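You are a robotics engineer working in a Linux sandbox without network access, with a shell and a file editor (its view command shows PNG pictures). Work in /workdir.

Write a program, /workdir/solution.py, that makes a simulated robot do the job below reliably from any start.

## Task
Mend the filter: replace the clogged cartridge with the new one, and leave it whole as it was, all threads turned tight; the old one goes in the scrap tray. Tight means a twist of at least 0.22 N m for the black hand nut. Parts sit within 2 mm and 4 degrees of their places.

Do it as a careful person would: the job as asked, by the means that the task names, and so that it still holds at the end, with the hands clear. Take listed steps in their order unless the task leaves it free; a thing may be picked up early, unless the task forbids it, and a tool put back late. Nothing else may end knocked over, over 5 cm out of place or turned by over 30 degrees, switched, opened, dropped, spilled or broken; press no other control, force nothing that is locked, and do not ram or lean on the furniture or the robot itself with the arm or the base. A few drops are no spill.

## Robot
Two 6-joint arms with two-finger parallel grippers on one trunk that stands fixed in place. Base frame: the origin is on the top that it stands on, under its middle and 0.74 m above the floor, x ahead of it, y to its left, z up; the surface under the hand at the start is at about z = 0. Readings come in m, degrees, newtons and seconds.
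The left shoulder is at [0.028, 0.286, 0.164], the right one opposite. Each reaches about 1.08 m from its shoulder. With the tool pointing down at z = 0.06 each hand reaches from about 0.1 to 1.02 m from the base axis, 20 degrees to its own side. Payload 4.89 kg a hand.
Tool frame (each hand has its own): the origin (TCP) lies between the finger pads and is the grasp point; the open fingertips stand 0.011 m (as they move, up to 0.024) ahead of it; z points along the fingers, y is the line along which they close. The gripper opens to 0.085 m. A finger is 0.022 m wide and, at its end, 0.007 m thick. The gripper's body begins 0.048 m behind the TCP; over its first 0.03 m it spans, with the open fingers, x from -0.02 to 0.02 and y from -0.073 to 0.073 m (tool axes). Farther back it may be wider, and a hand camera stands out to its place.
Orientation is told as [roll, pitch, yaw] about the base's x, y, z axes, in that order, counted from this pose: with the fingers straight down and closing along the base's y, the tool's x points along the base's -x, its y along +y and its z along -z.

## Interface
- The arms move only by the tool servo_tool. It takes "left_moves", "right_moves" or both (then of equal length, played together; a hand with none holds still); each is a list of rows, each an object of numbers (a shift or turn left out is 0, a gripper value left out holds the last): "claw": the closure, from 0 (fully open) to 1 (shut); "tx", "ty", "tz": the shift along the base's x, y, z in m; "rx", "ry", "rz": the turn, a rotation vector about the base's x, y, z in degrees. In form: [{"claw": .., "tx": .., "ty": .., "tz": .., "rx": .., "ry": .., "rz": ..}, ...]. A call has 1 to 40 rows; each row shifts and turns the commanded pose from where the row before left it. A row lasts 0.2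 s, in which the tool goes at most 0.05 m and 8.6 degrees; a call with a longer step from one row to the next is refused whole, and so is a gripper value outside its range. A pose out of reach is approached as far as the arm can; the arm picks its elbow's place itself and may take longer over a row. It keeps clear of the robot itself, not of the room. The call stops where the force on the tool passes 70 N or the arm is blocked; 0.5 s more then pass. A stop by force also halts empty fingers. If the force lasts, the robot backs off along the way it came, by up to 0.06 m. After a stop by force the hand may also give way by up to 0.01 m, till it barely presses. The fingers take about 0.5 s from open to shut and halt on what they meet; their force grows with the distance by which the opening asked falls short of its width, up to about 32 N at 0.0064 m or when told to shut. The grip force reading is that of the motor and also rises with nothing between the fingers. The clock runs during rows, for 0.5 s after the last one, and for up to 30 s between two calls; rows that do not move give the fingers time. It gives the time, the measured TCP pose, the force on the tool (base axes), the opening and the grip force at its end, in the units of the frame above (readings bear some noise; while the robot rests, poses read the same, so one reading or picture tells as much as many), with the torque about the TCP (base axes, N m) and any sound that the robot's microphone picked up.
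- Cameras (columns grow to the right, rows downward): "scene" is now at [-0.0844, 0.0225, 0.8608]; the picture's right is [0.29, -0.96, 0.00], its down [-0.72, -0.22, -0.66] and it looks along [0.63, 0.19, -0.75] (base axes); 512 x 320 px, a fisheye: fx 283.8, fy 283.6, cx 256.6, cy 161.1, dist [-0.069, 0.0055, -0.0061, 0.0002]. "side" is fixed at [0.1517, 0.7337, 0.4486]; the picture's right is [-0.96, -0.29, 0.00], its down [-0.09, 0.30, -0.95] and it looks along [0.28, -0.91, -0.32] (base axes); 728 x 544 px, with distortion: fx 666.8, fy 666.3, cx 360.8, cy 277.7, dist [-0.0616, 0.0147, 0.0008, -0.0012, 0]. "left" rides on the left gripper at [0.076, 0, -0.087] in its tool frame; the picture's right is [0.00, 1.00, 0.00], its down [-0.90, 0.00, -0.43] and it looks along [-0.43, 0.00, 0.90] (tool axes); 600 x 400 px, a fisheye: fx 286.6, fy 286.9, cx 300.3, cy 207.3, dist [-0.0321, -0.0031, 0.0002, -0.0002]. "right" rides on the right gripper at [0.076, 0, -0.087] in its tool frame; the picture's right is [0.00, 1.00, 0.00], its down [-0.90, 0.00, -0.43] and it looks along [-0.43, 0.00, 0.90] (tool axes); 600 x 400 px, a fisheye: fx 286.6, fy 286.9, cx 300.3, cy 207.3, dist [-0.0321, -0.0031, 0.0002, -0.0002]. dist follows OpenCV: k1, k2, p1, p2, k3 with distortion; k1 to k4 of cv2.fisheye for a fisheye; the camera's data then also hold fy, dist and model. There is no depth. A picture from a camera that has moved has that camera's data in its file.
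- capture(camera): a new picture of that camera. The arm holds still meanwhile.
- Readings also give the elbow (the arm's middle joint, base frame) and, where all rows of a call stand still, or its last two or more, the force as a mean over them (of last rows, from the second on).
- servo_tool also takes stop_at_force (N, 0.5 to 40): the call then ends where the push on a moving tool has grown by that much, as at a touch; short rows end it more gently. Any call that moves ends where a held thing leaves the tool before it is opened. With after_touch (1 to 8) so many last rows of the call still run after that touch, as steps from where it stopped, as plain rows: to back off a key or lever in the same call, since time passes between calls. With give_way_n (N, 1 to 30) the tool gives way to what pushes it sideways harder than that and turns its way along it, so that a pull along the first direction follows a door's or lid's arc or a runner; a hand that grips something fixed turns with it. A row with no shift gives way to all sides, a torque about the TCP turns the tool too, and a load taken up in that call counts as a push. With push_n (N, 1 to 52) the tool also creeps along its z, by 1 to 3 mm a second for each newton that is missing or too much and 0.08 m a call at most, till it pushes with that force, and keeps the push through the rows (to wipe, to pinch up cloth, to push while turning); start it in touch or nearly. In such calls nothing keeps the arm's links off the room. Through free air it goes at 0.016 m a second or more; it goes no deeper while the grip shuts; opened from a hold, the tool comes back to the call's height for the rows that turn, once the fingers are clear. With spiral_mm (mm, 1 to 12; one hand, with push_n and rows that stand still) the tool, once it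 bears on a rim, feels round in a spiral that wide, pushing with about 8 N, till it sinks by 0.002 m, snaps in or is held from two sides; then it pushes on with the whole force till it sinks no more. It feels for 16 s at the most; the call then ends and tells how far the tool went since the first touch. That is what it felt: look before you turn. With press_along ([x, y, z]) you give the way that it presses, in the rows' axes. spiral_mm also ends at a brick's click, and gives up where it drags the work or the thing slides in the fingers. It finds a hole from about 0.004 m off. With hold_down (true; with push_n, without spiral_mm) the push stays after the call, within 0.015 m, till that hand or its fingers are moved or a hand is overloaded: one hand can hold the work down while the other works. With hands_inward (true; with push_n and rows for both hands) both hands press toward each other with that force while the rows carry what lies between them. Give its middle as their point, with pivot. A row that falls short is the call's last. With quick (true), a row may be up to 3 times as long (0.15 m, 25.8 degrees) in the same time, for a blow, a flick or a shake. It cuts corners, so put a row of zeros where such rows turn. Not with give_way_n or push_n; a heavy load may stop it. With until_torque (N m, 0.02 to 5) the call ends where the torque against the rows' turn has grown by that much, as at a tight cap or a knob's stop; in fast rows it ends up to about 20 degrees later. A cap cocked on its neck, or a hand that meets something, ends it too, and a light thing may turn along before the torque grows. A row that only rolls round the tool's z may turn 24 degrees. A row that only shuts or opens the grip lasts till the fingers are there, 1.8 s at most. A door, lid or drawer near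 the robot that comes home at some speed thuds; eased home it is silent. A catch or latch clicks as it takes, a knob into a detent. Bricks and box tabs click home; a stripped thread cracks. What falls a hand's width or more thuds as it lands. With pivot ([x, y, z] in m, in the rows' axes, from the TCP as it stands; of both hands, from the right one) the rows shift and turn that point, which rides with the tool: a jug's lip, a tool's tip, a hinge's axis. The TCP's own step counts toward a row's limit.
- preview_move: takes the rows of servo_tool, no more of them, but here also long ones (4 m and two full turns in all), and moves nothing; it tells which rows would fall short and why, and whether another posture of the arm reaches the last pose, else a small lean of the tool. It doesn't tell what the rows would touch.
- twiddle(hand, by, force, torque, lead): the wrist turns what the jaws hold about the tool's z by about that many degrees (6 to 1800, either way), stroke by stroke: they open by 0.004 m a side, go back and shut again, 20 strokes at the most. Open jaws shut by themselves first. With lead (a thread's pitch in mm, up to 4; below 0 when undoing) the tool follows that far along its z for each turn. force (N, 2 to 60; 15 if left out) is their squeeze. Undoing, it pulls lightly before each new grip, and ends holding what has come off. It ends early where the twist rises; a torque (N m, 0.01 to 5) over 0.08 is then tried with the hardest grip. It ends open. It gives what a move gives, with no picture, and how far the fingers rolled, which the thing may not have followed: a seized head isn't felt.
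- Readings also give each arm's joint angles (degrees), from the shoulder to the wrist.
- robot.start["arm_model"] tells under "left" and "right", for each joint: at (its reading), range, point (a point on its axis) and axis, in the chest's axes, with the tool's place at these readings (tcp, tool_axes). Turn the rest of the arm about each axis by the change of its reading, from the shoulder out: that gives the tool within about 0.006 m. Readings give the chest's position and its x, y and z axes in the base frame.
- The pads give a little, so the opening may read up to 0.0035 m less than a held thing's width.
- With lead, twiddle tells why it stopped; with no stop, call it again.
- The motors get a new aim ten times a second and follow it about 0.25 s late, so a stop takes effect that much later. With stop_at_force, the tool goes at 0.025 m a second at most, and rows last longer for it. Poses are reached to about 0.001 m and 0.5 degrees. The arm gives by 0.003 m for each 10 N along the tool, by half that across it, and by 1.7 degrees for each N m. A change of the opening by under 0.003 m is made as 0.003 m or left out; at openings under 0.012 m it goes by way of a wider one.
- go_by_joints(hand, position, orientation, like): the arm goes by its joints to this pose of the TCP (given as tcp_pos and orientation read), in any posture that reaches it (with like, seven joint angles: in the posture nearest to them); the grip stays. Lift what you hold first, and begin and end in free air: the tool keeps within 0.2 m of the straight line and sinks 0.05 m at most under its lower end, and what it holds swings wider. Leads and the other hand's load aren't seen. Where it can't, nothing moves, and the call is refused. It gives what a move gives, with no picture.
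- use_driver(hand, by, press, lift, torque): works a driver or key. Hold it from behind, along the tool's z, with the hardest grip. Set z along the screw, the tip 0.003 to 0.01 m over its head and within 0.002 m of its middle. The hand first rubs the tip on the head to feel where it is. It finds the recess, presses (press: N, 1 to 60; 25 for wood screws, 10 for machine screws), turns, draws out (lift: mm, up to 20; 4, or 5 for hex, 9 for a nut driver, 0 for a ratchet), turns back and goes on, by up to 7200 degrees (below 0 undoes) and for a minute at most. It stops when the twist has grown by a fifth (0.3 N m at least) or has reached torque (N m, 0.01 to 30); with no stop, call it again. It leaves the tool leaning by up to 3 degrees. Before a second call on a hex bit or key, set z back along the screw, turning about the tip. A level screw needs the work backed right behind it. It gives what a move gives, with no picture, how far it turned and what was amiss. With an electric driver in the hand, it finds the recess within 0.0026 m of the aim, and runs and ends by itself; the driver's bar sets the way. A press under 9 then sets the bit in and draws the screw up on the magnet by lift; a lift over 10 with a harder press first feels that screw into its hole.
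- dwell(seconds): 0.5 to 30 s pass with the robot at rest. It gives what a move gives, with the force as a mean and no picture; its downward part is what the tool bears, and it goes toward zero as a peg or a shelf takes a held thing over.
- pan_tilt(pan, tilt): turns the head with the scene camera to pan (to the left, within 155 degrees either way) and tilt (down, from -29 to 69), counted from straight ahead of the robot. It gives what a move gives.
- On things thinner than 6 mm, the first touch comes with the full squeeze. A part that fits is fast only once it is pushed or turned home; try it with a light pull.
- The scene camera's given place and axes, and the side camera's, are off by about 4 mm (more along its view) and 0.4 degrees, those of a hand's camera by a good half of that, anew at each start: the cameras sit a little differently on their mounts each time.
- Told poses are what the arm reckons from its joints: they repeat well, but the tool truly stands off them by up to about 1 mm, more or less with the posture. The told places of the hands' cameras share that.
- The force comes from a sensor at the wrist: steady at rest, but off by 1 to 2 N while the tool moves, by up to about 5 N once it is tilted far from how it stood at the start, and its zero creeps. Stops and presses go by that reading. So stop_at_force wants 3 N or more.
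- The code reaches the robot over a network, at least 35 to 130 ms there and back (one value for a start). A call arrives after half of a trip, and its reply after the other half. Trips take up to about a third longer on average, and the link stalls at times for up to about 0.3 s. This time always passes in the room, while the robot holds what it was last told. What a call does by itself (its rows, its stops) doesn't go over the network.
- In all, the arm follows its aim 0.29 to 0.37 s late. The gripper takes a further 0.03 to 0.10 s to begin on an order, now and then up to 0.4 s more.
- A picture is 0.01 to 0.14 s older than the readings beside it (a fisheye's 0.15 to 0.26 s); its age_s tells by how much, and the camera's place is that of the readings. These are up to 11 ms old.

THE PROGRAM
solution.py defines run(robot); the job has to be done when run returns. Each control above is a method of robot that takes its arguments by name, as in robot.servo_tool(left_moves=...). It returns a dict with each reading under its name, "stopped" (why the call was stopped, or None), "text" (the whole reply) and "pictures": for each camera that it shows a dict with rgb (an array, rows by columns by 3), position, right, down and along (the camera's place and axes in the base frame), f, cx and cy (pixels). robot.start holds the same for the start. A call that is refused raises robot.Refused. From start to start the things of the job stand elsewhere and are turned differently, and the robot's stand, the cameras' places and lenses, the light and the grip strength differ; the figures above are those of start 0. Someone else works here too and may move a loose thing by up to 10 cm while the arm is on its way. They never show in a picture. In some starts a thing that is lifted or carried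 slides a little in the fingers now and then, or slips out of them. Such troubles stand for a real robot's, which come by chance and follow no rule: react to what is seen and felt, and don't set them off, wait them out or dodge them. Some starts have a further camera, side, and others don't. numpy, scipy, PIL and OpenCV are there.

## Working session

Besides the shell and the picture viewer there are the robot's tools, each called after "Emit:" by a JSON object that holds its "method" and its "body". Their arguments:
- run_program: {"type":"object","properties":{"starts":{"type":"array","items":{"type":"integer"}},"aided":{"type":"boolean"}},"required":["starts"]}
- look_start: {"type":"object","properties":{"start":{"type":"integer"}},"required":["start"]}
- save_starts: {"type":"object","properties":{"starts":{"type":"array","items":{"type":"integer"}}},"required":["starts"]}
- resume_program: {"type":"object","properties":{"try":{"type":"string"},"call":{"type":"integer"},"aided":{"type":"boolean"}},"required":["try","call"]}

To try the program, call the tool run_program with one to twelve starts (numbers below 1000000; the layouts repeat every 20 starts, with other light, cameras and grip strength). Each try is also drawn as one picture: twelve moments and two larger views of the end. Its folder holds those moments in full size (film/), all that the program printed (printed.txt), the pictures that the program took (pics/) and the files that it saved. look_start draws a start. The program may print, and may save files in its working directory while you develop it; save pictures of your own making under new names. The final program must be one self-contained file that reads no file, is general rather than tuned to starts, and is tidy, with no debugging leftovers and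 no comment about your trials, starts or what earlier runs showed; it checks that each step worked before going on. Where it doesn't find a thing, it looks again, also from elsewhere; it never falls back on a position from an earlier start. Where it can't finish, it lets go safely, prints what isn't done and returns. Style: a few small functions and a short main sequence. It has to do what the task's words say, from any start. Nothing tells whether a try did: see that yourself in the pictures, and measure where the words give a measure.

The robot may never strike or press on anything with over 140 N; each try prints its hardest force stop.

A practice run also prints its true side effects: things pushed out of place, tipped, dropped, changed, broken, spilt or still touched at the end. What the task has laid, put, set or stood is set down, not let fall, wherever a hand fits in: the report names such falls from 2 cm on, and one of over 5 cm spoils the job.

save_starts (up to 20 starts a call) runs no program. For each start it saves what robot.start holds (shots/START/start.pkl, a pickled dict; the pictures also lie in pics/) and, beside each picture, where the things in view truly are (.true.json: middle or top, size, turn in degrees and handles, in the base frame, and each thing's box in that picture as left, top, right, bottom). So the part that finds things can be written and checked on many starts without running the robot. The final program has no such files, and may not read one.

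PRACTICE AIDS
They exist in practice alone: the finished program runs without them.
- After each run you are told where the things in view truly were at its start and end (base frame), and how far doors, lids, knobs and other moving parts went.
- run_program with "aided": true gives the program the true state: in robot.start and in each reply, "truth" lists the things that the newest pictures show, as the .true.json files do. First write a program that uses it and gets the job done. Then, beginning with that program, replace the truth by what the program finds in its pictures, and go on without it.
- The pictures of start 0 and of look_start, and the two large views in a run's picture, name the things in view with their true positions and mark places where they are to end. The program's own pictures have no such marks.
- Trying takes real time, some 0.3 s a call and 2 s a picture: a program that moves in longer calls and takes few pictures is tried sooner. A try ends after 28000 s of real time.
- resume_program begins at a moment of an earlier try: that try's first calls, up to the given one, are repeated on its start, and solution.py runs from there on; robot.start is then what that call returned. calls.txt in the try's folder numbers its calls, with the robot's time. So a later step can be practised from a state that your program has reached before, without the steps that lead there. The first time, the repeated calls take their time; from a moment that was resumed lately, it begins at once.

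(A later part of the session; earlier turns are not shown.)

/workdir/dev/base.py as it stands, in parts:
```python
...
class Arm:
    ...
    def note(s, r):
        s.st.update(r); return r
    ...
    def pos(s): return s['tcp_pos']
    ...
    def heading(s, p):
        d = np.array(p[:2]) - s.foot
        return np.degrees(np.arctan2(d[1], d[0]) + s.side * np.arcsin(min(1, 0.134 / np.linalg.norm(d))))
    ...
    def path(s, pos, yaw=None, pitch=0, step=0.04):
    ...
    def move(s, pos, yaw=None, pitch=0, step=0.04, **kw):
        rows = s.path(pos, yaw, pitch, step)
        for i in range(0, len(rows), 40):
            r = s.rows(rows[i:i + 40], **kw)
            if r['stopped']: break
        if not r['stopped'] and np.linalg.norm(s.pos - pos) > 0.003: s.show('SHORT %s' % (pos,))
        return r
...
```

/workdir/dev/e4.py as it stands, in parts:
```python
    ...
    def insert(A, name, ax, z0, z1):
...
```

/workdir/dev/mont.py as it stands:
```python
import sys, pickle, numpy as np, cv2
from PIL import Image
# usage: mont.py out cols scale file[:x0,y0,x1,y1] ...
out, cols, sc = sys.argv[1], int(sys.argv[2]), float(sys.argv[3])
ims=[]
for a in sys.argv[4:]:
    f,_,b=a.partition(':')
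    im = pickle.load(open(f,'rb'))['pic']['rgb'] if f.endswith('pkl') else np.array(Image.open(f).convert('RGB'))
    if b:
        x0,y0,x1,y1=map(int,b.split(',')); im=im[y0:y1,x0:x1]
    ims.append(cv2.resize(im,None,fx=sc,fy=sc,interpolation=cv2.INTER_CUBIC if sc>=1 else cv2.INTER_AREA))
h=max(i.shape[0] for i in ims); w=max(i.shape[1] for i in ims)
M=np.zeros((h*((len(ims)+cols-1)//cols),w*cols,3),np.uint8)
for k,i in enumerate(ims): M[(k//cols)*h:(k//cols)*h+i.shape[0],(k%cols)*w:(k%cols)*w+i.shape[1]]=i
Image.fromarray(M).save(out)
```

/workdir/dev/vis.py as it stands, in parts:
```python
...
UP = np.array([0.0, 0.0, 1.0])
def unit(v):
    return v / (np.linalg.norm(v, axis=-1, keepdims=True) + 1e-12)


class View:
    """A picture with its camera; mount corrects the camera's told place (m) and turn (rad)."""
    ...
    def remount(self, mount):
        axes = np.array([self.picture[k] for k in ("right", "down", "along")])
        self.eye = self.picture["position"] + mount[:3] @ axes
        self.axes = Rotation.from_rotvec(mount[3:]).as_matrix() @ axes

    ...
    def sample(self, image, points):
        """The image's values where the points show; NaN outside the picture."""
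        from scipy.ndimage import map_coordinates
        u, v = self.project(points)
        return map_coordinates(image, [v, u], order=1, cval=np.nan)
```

View /workdir/pics/m.png

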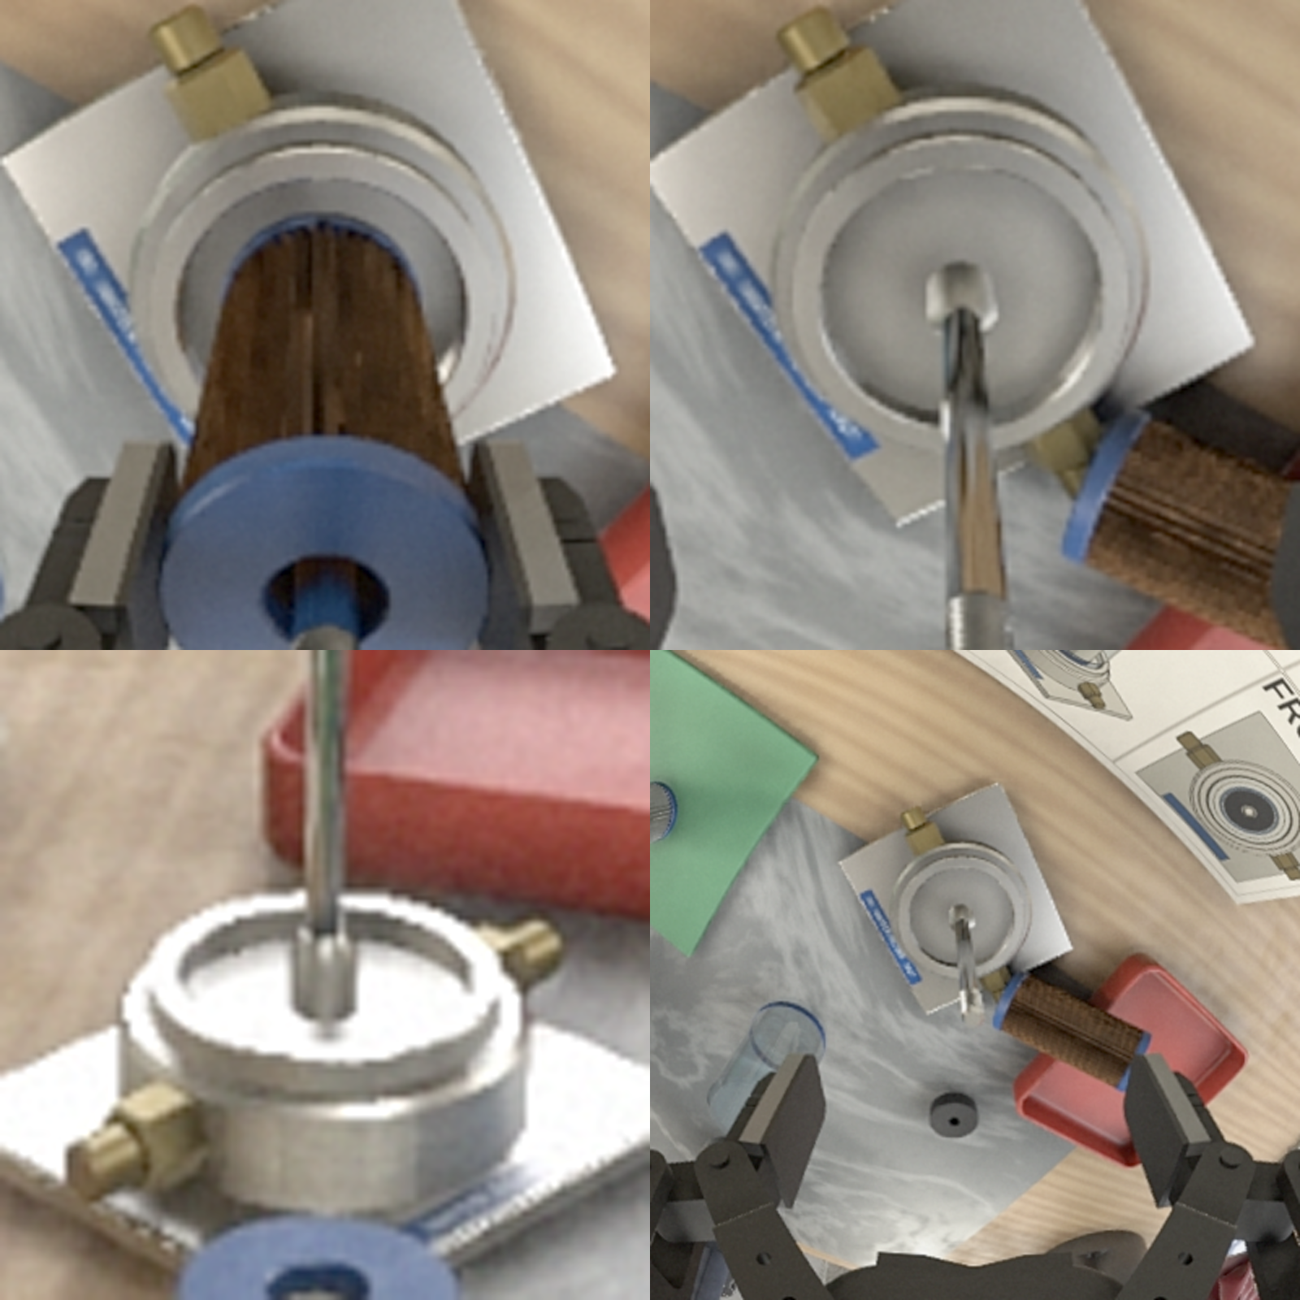

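```bash
cd /workdir; cat >> dev/vis.py <<'E'


def outline(edges, centre, axis, eye, count):
    """Points on a round part's edges as the eye sees them, for one pose or many.
    Gives for each edge: its channel, the points, the ways across it (one radian of view long,
    pointing into the colour) and which points are in sight."""
    centre, axis = centre[..., None, :], axis[..., None, :]
    height = np.sum((eye - centre) * axis, -1, keepdims=True)
    out = eye - centre - height * axis
    reach = np.linalg.norm(out, axis=-1, keepdims=True)
    u = out / reach
    v = np.cross(axis, u)
    turn = (np.arange(count)[:, None] + 0.5) * 2 * np.pi / count
    for channel, shape, z, r, end in edges:
        radial = np.cos(turn) * u + np.sin(turn) * v
        wall, face = np.cos(turn) > r / reach, end * (height - z) > 0
        if shape == "side":
            lean = np.minimum(r / reach, 1)
            radial = lean * u + np.sign(np.sin(turn)) * np.sqrt(1 - lean ** 2) * v
            z = z + (end - z) * np.abs(turn / np.pi - 1)
            along, inward, seen = axis, -radial, (wall | True) & (lean < 0.8)
        else:
            along = np.cross(axis, radial)
            inward, seen = {"rim": (-radial - end * axis, wall ^ face), "seam": (radial - end * axis, wall & face),
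                            "bore": (radial, face & (wall | True)), "band": (radial, wall | True),
                            "near": (radial, (wall | True) & (np.cos(turn) > -0.2))}[shape]
        points = centre + z * axis + r * radial
        across = unit(np.cross(points - eye, along)) * np.linalg.norm(points - eye, axis=-1, keepdims=True)
        across *= np.sign(np.sum(across * inward, -1, keepdims=True))
        yield channel, shape, points, across, seen[..., 0]


def trace(view, edges, centre, axis, span):
    """Find a part's edges in a view, up to span pixels from where its pose puts them.
    Gives the model points (along the axis, and radial), the planes through the eye that hold
    the edges found (camera axes), and weights."""
    found = []
    steps = np.arange(-span, span + 0.01, 0.25)
    for channel, shape, points, across, seen in outline(edges, centre, axis, view.eye, 64):
        points, pixel = points[seen], across[seen] / view.picture["f"]
        line = points[:, None] + steps[:, None] * pixel[:, None]
        strength = np.nan_to_num(contrast(view, view.level, channel, shape, line, pixel[:, None]))
        best = np.argmax(strength * np.exp(-0.5 * (steps / span) ** 2), axis=1)
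        rows = np.arange(len(best))
        weight = np.clip(strength[rows, best] / FULL[channel], 0, 1) * (np.abs(steps[best]) < span)
        plane = unit(np.cross(np.cross(pixel, points - view.eye), line[rows, best] - view.eye))
        z = (points - centre) @ axis
        found.append(np.c_[z, points - centre - np.outer(z, axis), plane @ view.axes.T, weight, np.full(len(z), len(found)), steps[best], strength[rows, best]])
    return np.vstack(found)

FULL = {"blue": 0.08, "dark": 0.12, "any": 0.12}

def contrast(view, images, channel, shape, points, step):
    image = images["dark" if channel == "any" else channel]
    if shape == "band" and channel != "any":
        return view.sample(image, points) - np.maximum(view.sample(image, points + 2.5 * step), view.sample(image, points - 2.5 * step))
    change = view.sample(image, points + step) - view.sample(image, points - step)
    return np.abs(change) if channel == "any" else change


def misfit(view, traced, centre, axis):
    """How many pixels the model's points lie off the traced edges."""
    radial = traced[:, 1:4] - np.outer(traced[:, 1:4] @ axis, axis)
    rays = unit((centre + np.outer(traced[:, 0], axis) + radial - view.eye) @ view.axes.T)
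    return np.sum(rays * traced[:, 4:7], axis=1) * view.picture["f"]


def fit(views, edges, place, spread, spans=(8, 4, 2, 2)):
    """Adjust the numbers that place() turns into a pose till the part's edges match the views.
    Gives these numbers and the share of the outline that was found."""
    spread = np.array(spread)
    x = np.zeros(len(spread))
    for span in spans:
        pose = place(x * spread)
        traces = [trace(view, edges, *pose, span) for view in views]
        weights = np.concatenate([t[:, 7] for t in traces])

        def off(x):
            pose = place(x * spread)
            return np.concatenate([misfit(view, t, *pose) for view, t in zip(views, traces)])

        def cost(x):
            d = off(x) / (span / 4)
            return np.r_[weights * np.sign(d) * np.sqrt(np.log1p(d * d)), x]
        x = least_squares(cost, x, method="lm").x
    return x * spread, np.mean(weights * (np.abs(off(x)) < 1)), traces
E
cat > dev/m2.py <<'E'
import sys; sys.path.insert(0,'dev')
from vis import *
import pickle,glob
np.set_printoptions(suppress=True,precision=2,linewidth=200)
def load(f): return pickle.load(open(f,'rb'))
def true(d,name): return [t for t in d['truth'] if t['name']==name][0]
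def cal(run, edges):
    D=[load(f) for f in sorted(glob.glob(f'runs/{run}/*_cal.pkl'))]
    V=[View(d['pic']) for d in D]
    c=np.array(true(D[0],'black hand nut')['centre']); c[2]=0.1445
    def place(x):
        for v in V: v.remount(x[2:])
        return c+[*x[:2],0], UP
    x,q,tr=fit(V,edges,place,[.01,.01]+[.002]*3+[.004]*3,(12,6,3,2,2))
    return c+[*x[:2],0],x,q,tr
if __name__=='__main__':
  for zb in (-0.002,-0.003,-0.004):
   for r in (0.0186,0.019):
    print(zb,r)
    for run in ['004_start18','005_start1','005_start2','005_start7']:
        c,x,q,tr=cal(run,[('dark','rim',0.0100,r,1),('dark','rim',zb,r,-1)])
        print(' ',run,x[:5]*1000,np.degrees(x[5:]),round(q,2),np.array([[np.median(t[t[:,8]==k,9]) for t in tr] for k in (0,1)]).ravel())
E
python3 dev/m2.py
```

```text
-0.002 0.0186
  004_start18 [ 0.1   1.35 -0.79  0.41  3.86] [-0.26 -0.29 -0.16] 0.93 [ 0.   -0.25  0.   -0.25 -0.12  0.12 -0.12  0.    0.25  0.   -0.25 -0.25]
  005_start1 [-1.37  0.52  1.14  0.07 -0.66] [-0.55 -0.15 -0.01] 0.84 [-0.62  0.    0.    0.    0.    0.    0.5  -0.25  0.12  0.    0.25  0.  ]
  005_start2 [ 0.47  0.39 -0.15  1.39  5.63] [-0.27 -0.22 -0.14] 0.9 [-0.5   0.    0.25  0.    0.   -0.5   0.5  -0.25  0.    0.   -0.38  0.25]
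  005_start7 [0.52 0.44 2.14 2.95 2.59] [-0.24 -0.14  0.01] 0.77 [-1.25  0.    0.   -0.12 -0.25  0.    1.12 -0.5   0.12  0.    0.    0.  ]
-0.002 0.019
  004_start18 [ 0.1   1.34 -0.78 -0.92  1.37] [ 0.14 -0.28 -0.15] 0.92 [ 0.    0.    0.   -0.25  0.    0.    0.    0.    0.25  0.    0.   -0.25]
  005_start1 [-1.37  0.52  1.14 -1.28 -3.05] [-0.14 -0.16 -0.02] 0.86 [-0.5   0.25  0.    0.    0.    0.    0.75  0.    0.12  0.    0.25 -0.25]
  005_start2 [ 0.46  0.37 -0.19  0.18  3.16] [ 0.1  -0.24 -0.15] 0.9 [-0.5   0.    0.25  0.    0.   -0.5   0.62  0.    0.   -0.12 -0.25  0.25]
  005_start7 [0.53 0.43 1.99 1.86 0.17] [ 0.09 -0.21 -0.03] 0.8 [-1.    0.25  0.25  0.   -0.25  0.    1.12 -0.5   0.12  0.    0.12  0.  ]
-0.003 0.0186
  004_start18 [ 0.1   1.36 -0.78 -0.36  3.04] [-0.07 -0.3  -0.16] 0.93 [ 0.   -0.25  0.   -0.25  0.    0.    0.    0.    0.25  0.   -0.25 -0.25]
  005_start1 [-1.38  0.51  1.12 -0.69 -1.51] [-0.37 -0.16 -0.02] 0.86 [-0.5   0.    0.    0.    0.    0.    0.5   0.    0.25  0.    0.25  0.  ]
  005_start2 [ 0.46  0.37 -0.2   0.79  4.92] [-0.14 -0.24 -0.15] 0.91 [-0.5   0.    0.25  0.    0.   -0.5   0.5   0.    0.    0.   -0.25  0.25]
  005_start7 [0.53 0.42 2.11 2.26 1.81] [-0.07 -0.15  0.  ] 0.77 [-1.25  0.    0.   -0.12 -0.25  0.    1.   -0.5   0.12  0.    0.    0.  ]
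-0.003 0.019
  004_start18 [ 0.1   1.34 -0.77 -1.55  0.61] [ 0.29 -0.28 -0.16] 0.93 [ 0.25  0.    0.   -0.25  0.12  0.    0.    0.12  0.25  0.    0.   -0.25]
  005_start1 [-1.39  0.52  1.15 -2.09 -3.92] [ 0.05 -0.16 -0.01] 0.86 [-0.5   0.25  0.    0.    0.    0.    0.75  0.    0.25  0.    0.25  0.  ]
  005_start2 [ 0.45  0.35 -0.23 -0.46  2.44] [ 0.24 -0.26 -0.16] 0.92 [-0.25  0.    0.25  0.    0.25 -0.5   0.75  0.    0.    0.   -0.25  0.25]
  005_start7 [ 0.52  0.42  2.02  1.18 -0.6 ] [ 0.25 -0.2  -0.02] 0.8 [-1.    0.25  0.12 -0.25 -0.25  0.    1.12 -0.38  0.12  0.    0.25  0.  ]
-0.004 0.0186
  004_start18 [ 0.09  1.36 -0.81 -1.05  2.21] [ 0.09 -0.3  -0.17] 0.92 [ 0.   -0.25  0.   -0.25  0.    0.    0.    0.    0.25  0.    0.    0.  ]
  005_start1 [-1.39  0.52  1.1  -1.54 -2.51] [-0.16 -0.16 -0.02] 0.84 [-0.5   0.25  0.    0.    0.    0.    0.5   0.    0.12  0.    0.12  0.  ]
  005_start2 [ 0.48  0.33 -0.18  0.12  4.17] [ 0.02 -0.24 -0.15] 0.9 [-0.38  0.    0.25  0.    0.   -0.25  0.5   0.    0.   -0.12 -0.25  0.25]
  005_start7 [0.54 0.39 2.13 1.52 0.95] [ 0.11 -0.14  0.01] 0.76 [-1.25  0.    0.   -0.25 -0.25  0.    1.   -0.5   0.25  0.    0.    0.  ]
-0.004 0.019
  004_start18 [ 0.09  1.37 -0.76 -2.34 -0.26] [ 0.47 -0.28 -0.16] 0.93 [ 0.25  0.    0.   -0.25  0.25  0.    0.12  0.25  0.25  0.    0.   -0.25]
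  005_start1 [-1.39  0.51  1.09 -2.89 -4.87] [ 0.24 -0.18 -0.03] 0.85 [-0.38  0.25  0.    0.    0.    0.    0.75  0.12  0.25  0.    0.25  0.  ]
  005_start2 [ 0.45  0.32 -0.25 -1.09  1.64] [ 0.38 -0.27 -0.16] 0.9 [-0.25  0.    0.25  0.    0.12 -0.5   0.75  0.    0.    0.   -0.12  0.25]
  005_start7 [ 0.55  0.4   2.05  0.44 -1.55] [ 0.42 -0.2  -0.02] 0.79 [-1.    0.25  0.25 -0.25 -0.12  0.    1.12 -0.38  0.25  0.    0.25  0.12]
```

```bash
cd /workdir; cat > dev/e5.py <<'E'
def run(robot):
    st = dict(robot.start)
    R, L = Arm(robot, 'right', st), Arm(robot, 'left', st)
    def pic(A, tag):
        A.note(robot.dwell(seconds=0.6)); return A.pic(tag)
    robot.pan_tilt(pan=0, tilt=66)
    for A in (L, R): A.move([*A.pos[:2], 0.38])
    for A in sorted((L, R), key=lambda A: A.pos[1] * A.side): A.move([0.28, 0.17 * A.side, 0.38], 0)
    T = {}
    for r in (pic(L, 'svL'), R.pic('svR'), L.pic('svS', 'scene')):
        for t in r['truth']: T[t['name']] = np.array(t.get('centre', t.get('top')))
    R.move([0.36, -0.45, 0.35], 0)
    ax = T['black hand nut'][:2]; h = L.heading(ax)
    for dy, z in ((0, 0.28), (110, 0.28), (110, 0.18), (0, 0.18), (-110, 0.18), (-110, 0.28)):
        L.move([*ax, z], h + dy); pic(L, 'cal')
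    c = T['new cartridge']
    L.move([*c[:2], 0.22], L.heading(c)); L.move([*c[:2], 0.15]); pic(L, 'new_hover')
E
cat dev/base.py dev/e5.py > solution.py
```

```text
(no output)
```

Emit:
{"method": "run_program", "body": {"starts": [25,28,30,33,36,44,58,70], "aided": true}}

```text
start 25: the program ran to its end; ended at 39 s after 32 calls; force stops 0; side effects: none; picture: runs/006_start25/film.png
truly, at the start (base frame, m): water filter head middle [0.332, 0.096, 0.076], turned -83.0 degrees; new cartridge middle [0.141, 0.197, 0.021], turned -12.0 degrees; clear filter bell middle [0.332, 0.096, 0.083], turned -83.0 degrees; black hand nut middle [0.332, 0.096, 0.144], turned -83.0 degrees; clogged cartridge middle [0.332, 0.096, 0.079], turned -83.0 degrees; scrap tray top [0.345, -0.083, 0.003], turned -95.0 degrees; water filter leaflet middle [0.608, 0.137, 0.133], turned -92.0 degrees; small green board middle [0.34, 0.31, 0.005], turned -90.0 degrees; scrap tray middle [0.345, -0.083, 0.015], turned -95.0 degrees
truly, at the end (base frame, m): water filter head middle [0.332, 0.096, 0.076], turned -83.0 degrees; new cartridge middle [0.141, 0.197, 0.021], turned -12.0 degrees; clear filter bell middle [0.332, 0.096, 0.083], turned -83.0 degrees; black hand nut middle [0.332, 0.096, 0.144], turned -83.0 degrees; clogged cartridge middle [0.332, 0.096, 0.079], turned -83.0 degrees; scrap tray top [0.345, -0.083, 0.003], turned -95.0 degrees; small green board middle [0.34, 0.31, 0.005], turned -90.0 degrees; tall coffee glass middle [0.485, -0.52, 0.066], turned -90.0 degrees; glass holder middle [0.39, -0.497, 0.035], turned -90.0 degrees; white serving board middle [0.365, -0.5, 0.005], turned -90.0 degrees; blue saucer middle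 [0.27, -0.5, 0.018], turned -90.0 degrees; scrap tray middle [0.345, -0.083, 0.015], turned -95.0 degrees

start 28: the program ran to its end; ended at 41 s after 32 calls; force stops 0; side effects: none; picture: runs/006_start28/film.png
truly, at the start (base frame, m): water filter head middle [0.411, 0.025, 0.076], turned -123.0 degrees; new cartridge middle [0.248, 0.099, 0.021], turned -4.0 degrees; clear filter bell middle [0.411, 0.025, 0.083], turned -123.0 degrees; black hand nut middle [0.411, 0.025, 0.144], turned -123.0 degrees; clogged cartridge middle [0.411, 0.025, 0.079], turned -123.0 degrees; scrap tray top [0.37, -0.205, 0.003], turned -107.0 degrees; water filter leaflet middle [0.618, 0.138, 0.133], turned -92.0 degrees; scrap tray middle [0.37, -0.205, 0.015], turned -107.0 degrees; small green board middle [0.337, 0.252, 0.005], turned -96.0 degrees
truly, at the end (base frame, m): water filter head middle [0.411, 0.025, 0.076], turned -123.0 degrees; new cartridge middle [0.248, 0.099, 0.021], turned -4.0 degrees; clear filter bell middle [0.411, 0.025, 0.083], turned -123.0 degrees; black hand nut middle [0.411, 0.025, 0.144], turned -123.0 degrees; clogged cartridge middle [0.411, 0.025, 0.079], turned -123.0 degrees; scrap tray top [0.37, -0.205, 0.003], turned -107.0 degrees; small green board middle [0.337, 0.252, 0.005], turned -96.0 degrees; glass holder middle [0.39, -0.547, 0.035], turned -90.0 degrees; tall coffee glass middle [0.485, -0.57, 0.066], turned -90.0 degrees; scrap tray middle [0.37, -0.205, 0.015], turned -107.0 degrees; white serving board middle [0.365, -0.55, 0.005], turned -90.0 degrees; blue saucer middle [0.27, -0.55, 0.018], turned -90.0 degrees; water filter leaflet middle [0.618, 0.138, 0.133], turned -92.0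 degrees

start 30: the program ran to its end; ended at 41 s after 32 calls; force stops 0; side effects: none; picture: runs/006_start30/film.png
truly, at the start (base frame, m): water filter head middle [0.395, 0.056, 0.076], turned -62.0 degrees; new cartridge middle [0.205, 0.255, 0.02], turned -91.0 degrees; clear filter bell middle [0.395, 0.056, 0.083], turned -62.0 degrees; black hand nut middle [0.395, 0.056, 0.144], turned -62.0 degrees; clogged cartridge middle [0.395, 0.056, 0.079], turned -62.0 degrees; scrap tray top [0.349, -0.196, 0.003], turned -102.0 degrees; water filter leaflet middle [0.6, 0.156, 0.133], turned -88.0 degrees; scrap tray middle [0.349, -0.196, 0.015], turned -102.0 degrees; small green board middle [0.365, 0.266, 0.005], turned -90.0 degrees
truly, at the end (base frame, m): water filter head middle [0.395, 0.056, 0.076], turned -62.0 degrees; new cartridge middle [0.205, 0.255, 0.02], turned -91.0 degrees; clear filter bell middle [0.395, 0.056, 0.083], turned -62.0 degrees; black hand nut middle [0.395, 0.056, 0.144], turned -62.0 degrees; clogged cartridge middle [0.395, 0.056, 0.079], turned -62.0 degrees; scrap tray top [0.349, -0.196, 0.003], turned -102.0 degrees; small green board middle [0.365, 0.266, 0.005], turned -90.0 degrees; glass holder middle [0.39, -0.547, 0.035], turned -90.0 degrees; tall coffee glass middle [0.485, -0.57, 0.066], turned -90.0 degrees; white serving board middle [0.365, -0.55, 0.005], turned -90.0 degrees; blue saucer middle [0.27, -0.55, 0.018], turned -90.0 degrees; water filter leaflet middle [0.6, 0.156, 0.133], turned -88.0 degrees; scrap tray middle [0.349, -0.196, 0.015], turned -102.0 degrees

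start 33: the program ran to its end; ended at 42 s after 32 calls; force stops 0; side effects: none; picture: runs/006_start33/film.png
truly, at the start (base frame, m): water filter head middle [0.19, 0.033, 0.076], turned -96.0 degrees; new cartridge middle [0.371, 0.191, 0.057], turned 32.0 degrees; clear filter bell middle [0.19, 0.033, 0.083], turned -96.0 degrees; black hand nut middle [0.19, 0.033, 0.144], turned -96.0 degrees; clogged cartridge middle [0.19, 0.033, 0.079], turned -96.0 degrees; scrap tray top [0.333, -0.181, 0.003], turned -103.0 degrees; scrap tray middle [0.333, -0.181, 0.015], turned -103.0 degrees; water filter leaflet middle [0.559, 0.087, 0.133], turned -86.0 degrees
truly, at the end (base frame, m): water filter head middle [0.19, 0.033, 0.076], turned -96.0 degrees; new cartridge middle [0.371, 0.191, 0.057], turned 32.0 degrees; clear filter bell middle [0.19, 0.033, 0.083], turned -96.0 degrees; black hand nut middle [0.19, 0.033, 0.144], turned -96.0 degrees; clogged cartridge middle [0.19, 0.033, 0.079], turned -96.0 degrees; scrap tray top [0.333, -0.181, 0.003], turned -103.0 degrees; small green board middle [0.314, 0.277, 0.005], turned -94.0 degrees; water filter leaflet middle [0.559, 0.087, 0.133], turned -86.0 degrees; tall coffee glass middle [0.435, -0.57, 0.066], turned -90.0 degrees; glass holder middle [0.34, -0.547, 0.035], turned -90.0 degrees; white serving board middle [0.315, -0.55, 0.005], turned -90.0 degrees; blue saucer middle [0.22, -0.55, 0.018], turned -90.0 degrees; scrap tray middle [0.333, -0.181, 0.015], turned -103.0 degrees

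start 36: the program ran to its end; ended at 41 s after 32 calls; force stops 0; side effects: none; picture: runs/006_start36/film.png
truly, at the start (base frame, m): water filter head middle [0.334, 0.105, 0.076], turned -59.0 degrees; new cartridge middle [0.329, 0.267, 0.057], turned 68.0 degrees; clear filter bell middle [0.334, 0.105, 0.083], turned -59.0 degrees; black hand nut middle [0.334, 0.105, 0.144], turned -59.0 degrees; clogged cartridge middle [0.334, 0.105, 0.079], turned -59.0 degrees; scrap tray top [0.333, -0.152, 0.003], turned -102.0 degrees; water filter leaflet middle [0.555, 0.097, 0.133], turned -93.0 degrees; scrap tray middle [0.333, -0.152, 0.015], turned -102.0 degrees
truly, at the end (base frame, m): water filter head middle [0.334, 0.105, 0.076], turned -59.0 degrees; new cartridge middle [0.329, 0.267, 0.057], turned 68.0 degrees; clear filter bell middle [0.334, 0.105, 0.083], turned -59.0 degrees; black hand nut middle [0.334, 0.105, 0.144], turned -59.0 degrees; clogged cartridge middle [0.334, 0.105, 0.079], turned -59.0 degrees; scrap tray top [0.333, -0.152, 0.003], turned -102.0 degrees; small green board middle [0.29, 0.293, 0.005], turned -90.0 degrees; water filter leaflet middle [0.555, 0.097, 0.133], turned -93.0 degrees; tall coffee glass middle [0.435, -0.52, 0.066], turned -90.0 degrees; glass holder middle [0.34, -0.497, 0.035], turned -90.0 degrees; white serving board middle [0.315, -0.5, 0.005], turned -90.0 degrees; blue saucer middle [0.22, -0.5, 0.018], turned -90.0 degrees; scrap tray middle [0.333, -0.152, 0.015], turned -102.0 degrees

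start 44: the program ran to its end; ended at 41 s after 32 calls; force stops 0; side effects: none; picture: runs/006_start44/film.png
truly, at the start (base frame, m): water filter head middle [0.208, -0.032, 0.076], turned -111.0 degrees; new cartridge middle [0.215, 0.195, 0.057], turned 139.0 degrees; clear filter bell middle [0.208, -0.032, 0.083], turned -111.0 degrees; black hand nut middle [0.208, -0.032, 0.144], turned -111.0 degrees; clogged cartridge middle [0.208, -0.032, 0.079], turned -111.0 degrees; scrap tray top [0.286, -0.22, 0.003], turned -103.0 degrees; water filter leaflet middle [0.551, 0.04, 0.133], turned -85.0 degrees; small green board middle [0.284, 0.218, 0.005], turned -75.0 degrees
truly, at the end (base frame, m): water filter head middle [0.208, -0.032, 0.076], turned -111.0 degrees; new cartridge middle [0.215, 0.195, 0.057], turned 139.0 degrees; clear filter bell middle [0.208, -0.032, 0.083], turned -111.0 degrees; black hand nut middle [0.208, -0.032, 0.144], turned -111.0 degrees; clogged cartridge middle [0.208, -0.032, 0.079], turned -111.0 degrees; scrap tray top [0.286, -0.22, 0.003], turned -103.0 degrees; small green board middle [0.284, 0.218, 0.005], turned -75.0 degrees; tall coffee glass middle [0.435, -0.62, 0.066], turned -90.0 degrees; glass holder middle [0.34, -0.597, 0.035], turned -90.0 degrees; water filter leaflet middle [0.551, 0.04, 0.133], turned -85.0 degrees; white serving board middle [0.315, -0.6, 0.005], turned -90.0 degrees; blue saucer middle [0.22, -0.6, 0.018], turned -90.0 degrees; scrap tray middle [0.286, -0.22, 0.015], turned -103.0 degrees

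start 58: the program ran to its end; ended at 42 s after 32 calls; force stops 0; side effects: none; picture: runs/006_start58/film.png
truly, at the start (base frame, m): water filter head middle [0.144, -0.033, 0.076], turned -58.0 degrees; new cartridge middle [0.344, 0.158, 0.057], turned -109.0 degrees; clear filter bell middle [0.144, -0.033, 0.083], turned -58.0 degrees; black hand nut middle [0.144, -0.033, 0.144], turned -58.0 degrees; clogged cartridge middle [0.144, -0.033, 0.079], turned -58.0 degrees; scrap tray top [0.333, -0.239, 0.003], turned -88.0 degrees; water filter leaflet middle [0.545, 0.046, 0.133], turned -90.0 degrees; small green board middle [0.301, 0.191, 0.005], turned -106.0 degrees; tall coffee glass middle [0.435, -0.62, 0.066], turned -90.0 degrees
truly, at the end (base frame, m): water filter head middle [0.144, -0.033, 0.076], turned -58.0 degrees; new cartridge middle [0.344, 0.158, 0.057], turned -109.0 degrees; clear filter bell middle [0.144, -0.033, 0.083], turned -58.0 degrees; black hand nut middle [0.144, -0.033, 0.144], turned -58.0 degrees; clogged cartridge middle [0.144, -0.033, 0.079], turned -58.0 degrees; scrap tray top [0.333, -0.239, 0.003], turned -88.0 degrees; small green board middle [0.301, 0.191, 0.005], turned -106.0 degrees; water filter leaflet middle [0.545, 0.046, 0.133], turned -90.0 degrees; tall coffee glass middle [0.435, -0.62, 0.066], turned -90.0 degrees; glass holder middle [0.34, -0.597, 0.035], turned -90.0 degrees; white serving board middle [0.315, -0.6, 0.005], turned -90.0 degrees; blue saucer middle [0.22, -0.6, 0.018], turned -90.0 degrees; scrap tray middle [0.333, -0.239, 0.015], turned -88.0 degrees; cake box right lid wing middle [0.381, 0.443, -0.173], turned to 0.0 degrees (shut 90.0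, open 0.0); cake box lid middle [0.28, 0.44, -0.173], turned to 0.0 degrees (shut 90.0, open 0.0)
truly, parts that move: cake box right lid wing turns from 90 (shut) to 0 (open) degrees: 0 at the start, 0 to 0 on the way, 0 at the end; cake box lid turns from 90 (shut) to 0 (open) degrees: 0 at the start, 0 to 0 on the way, 0 at the end

start 70: the program ran to its end; ended at 40 s after 32 calls; force stops 0; side effects: none; picture: runs/006_start70/film.png
truly, at the start (base frame, m): water filter head middle [0.395, 0.056, 0.076], turned -62.0 degrees; new cartridge middle [0.205, 0.255, 0.02], turned -91.0 degrees; clear filter bell middle [0.395, 0.056, 0.083], turned -62.0 degrees; black hand nut middle [0.395, 0.056, 0.144], turned -62.0 degrees; clogged cartridge middle [0.395, 0.056, 0.079], turned -62.0 degrees; scrap tray top [0.349, -0.196, 0.003], turned -102.0 degrees; water filter leaflet middle [0.6, 0.156, 0.133], turned -88.0 degrees; scrap tray middle [0.349, -0.196, 0.015], turned -102.0 degrees; small green board middle [0.365, 0.266, 0.005], turned -90.0 degrees
truly, at the end (base frame, m): water filter head middle [0.395, 0.056, 0.076], turned -62.0 degrees; new cartridge middle [0.205, 0.255, 0.02], turned -91.0 degrees; clear filter bell middle [0.395, 0.056, 0.083], turned -62.0 degrees; black hand nut middle [0.395, 0.056, 0.144], turned -62.0 degrees; clogged cartridge middle [0.395, 0.056, 0.079], turned -62.0 degrees; scrap tray top [0.349, -0.196, 0.003], turned -102.0 degrees; small green board middle [0.365, 0.266, 0.005], turned -90.0 degrees; glass holder middle [0.39, -0.547, 0.035], turned -90.0 degrees; tall coffee glass middle [0.485, -0.57, 0.066], turned -90.0 degrees; white serving board middle [0.365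, -0.55, 0.005], turned -90.0 degrees; blue saucer middle [0.27, -0.55, 0.018], turned -90.0 degrees; water filter leaflet middle [0.6, 0.156, 0.133], turned -88.0 degrees; scrap tray middle [0.349, -0.196, 0.015], turned -102.0 degrees
```

```bash
cd /workdir; sed -i "s/for run in \[.*/for run in [r[5:] for r in sorted(glob.glob('runs\/006*'))]:/; s/(-0.002,-0.003,-0.004)/(-0.0025,)/; s/(0.0186,0.019)/(0.0188,)/" dev/m2.py; python3 dev/m2.py;  python3 dev/mont.py pics/m.png 3 0.85 runs/006_start25/0[123]*.pkl runs/006_start58/0[123]*.pkl runs/006_start{25,28,70}/10*.pkl
```

```text
-0.0025 0.0188
  006_start25 [ 1.06 -1.18  1.47 -0.97  2.56] [ 0.3  -0.14 -0.03] 0.84 [ 0.    0.    0.    0.12  0.    0.    0.25 -0.12  0.    0.    0.    0.25]
  006_start28 [ 0.55 -0.31  0.09  0.69  0.63] [ 0.16 -0.16 -0.07] 0.87 [ 0.    0.    0.    0.    0.   -0.25 -0.12 -0.12  0.    0.    0.    0.25]
  006_start30 [ 0.85 -0.82  0.4  -0.08 -1.16] [-0.06 -0.06 -0.03] 0.88 [ 0.    0.   -0.25  0.25  0.   -0.25 -0.12  0.25  0.    0.12  0.    0.  ]
  006_start33 [ 1.1   1.59 -0.33 -1.26  0.87] [-0.07  0.02  0.  ] 0.85 [ 0.    0.   -0.25  0.25 -0.12  0.    0.12  0.    0.    0.    0.    0.25]
  006_start36 [ 0.63  0.24 -1.75  1.05  0.71] [-0.07 -0.08 -0.06] 0.85 [ 0.    0.    0.    0.    0.   -0.25  0.    0.    0.    0.12  0.    0.25]
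  006_start44 [-0.66 -0.27  0.55  1.37 -3.14] [-0.17 -0.11 -0.04] 0.86 [ 0.    0.    0.25  0.   -0.25  0.    0.25  0.75  0.   -0.25  0.    0.12]
  006_start58 [-0.72 -0.23  1.85  1.7   2.01] [-0.11 -0.21 -0.05] 0.83 [ 0.    0.    0.    0.   -0.25  0.    0.12 -0.25 -0.25  0.    0.    0.  ]
  006_start70 [-0.58 -1.55 -0.79  4.04 -3.25] [ 0.1  -0.01 -0.04] 0.84 [ 0.    0.    0.    0.    0.   -0.25  0.    0.    0.25  0.   -0.12  0.5 ]
```

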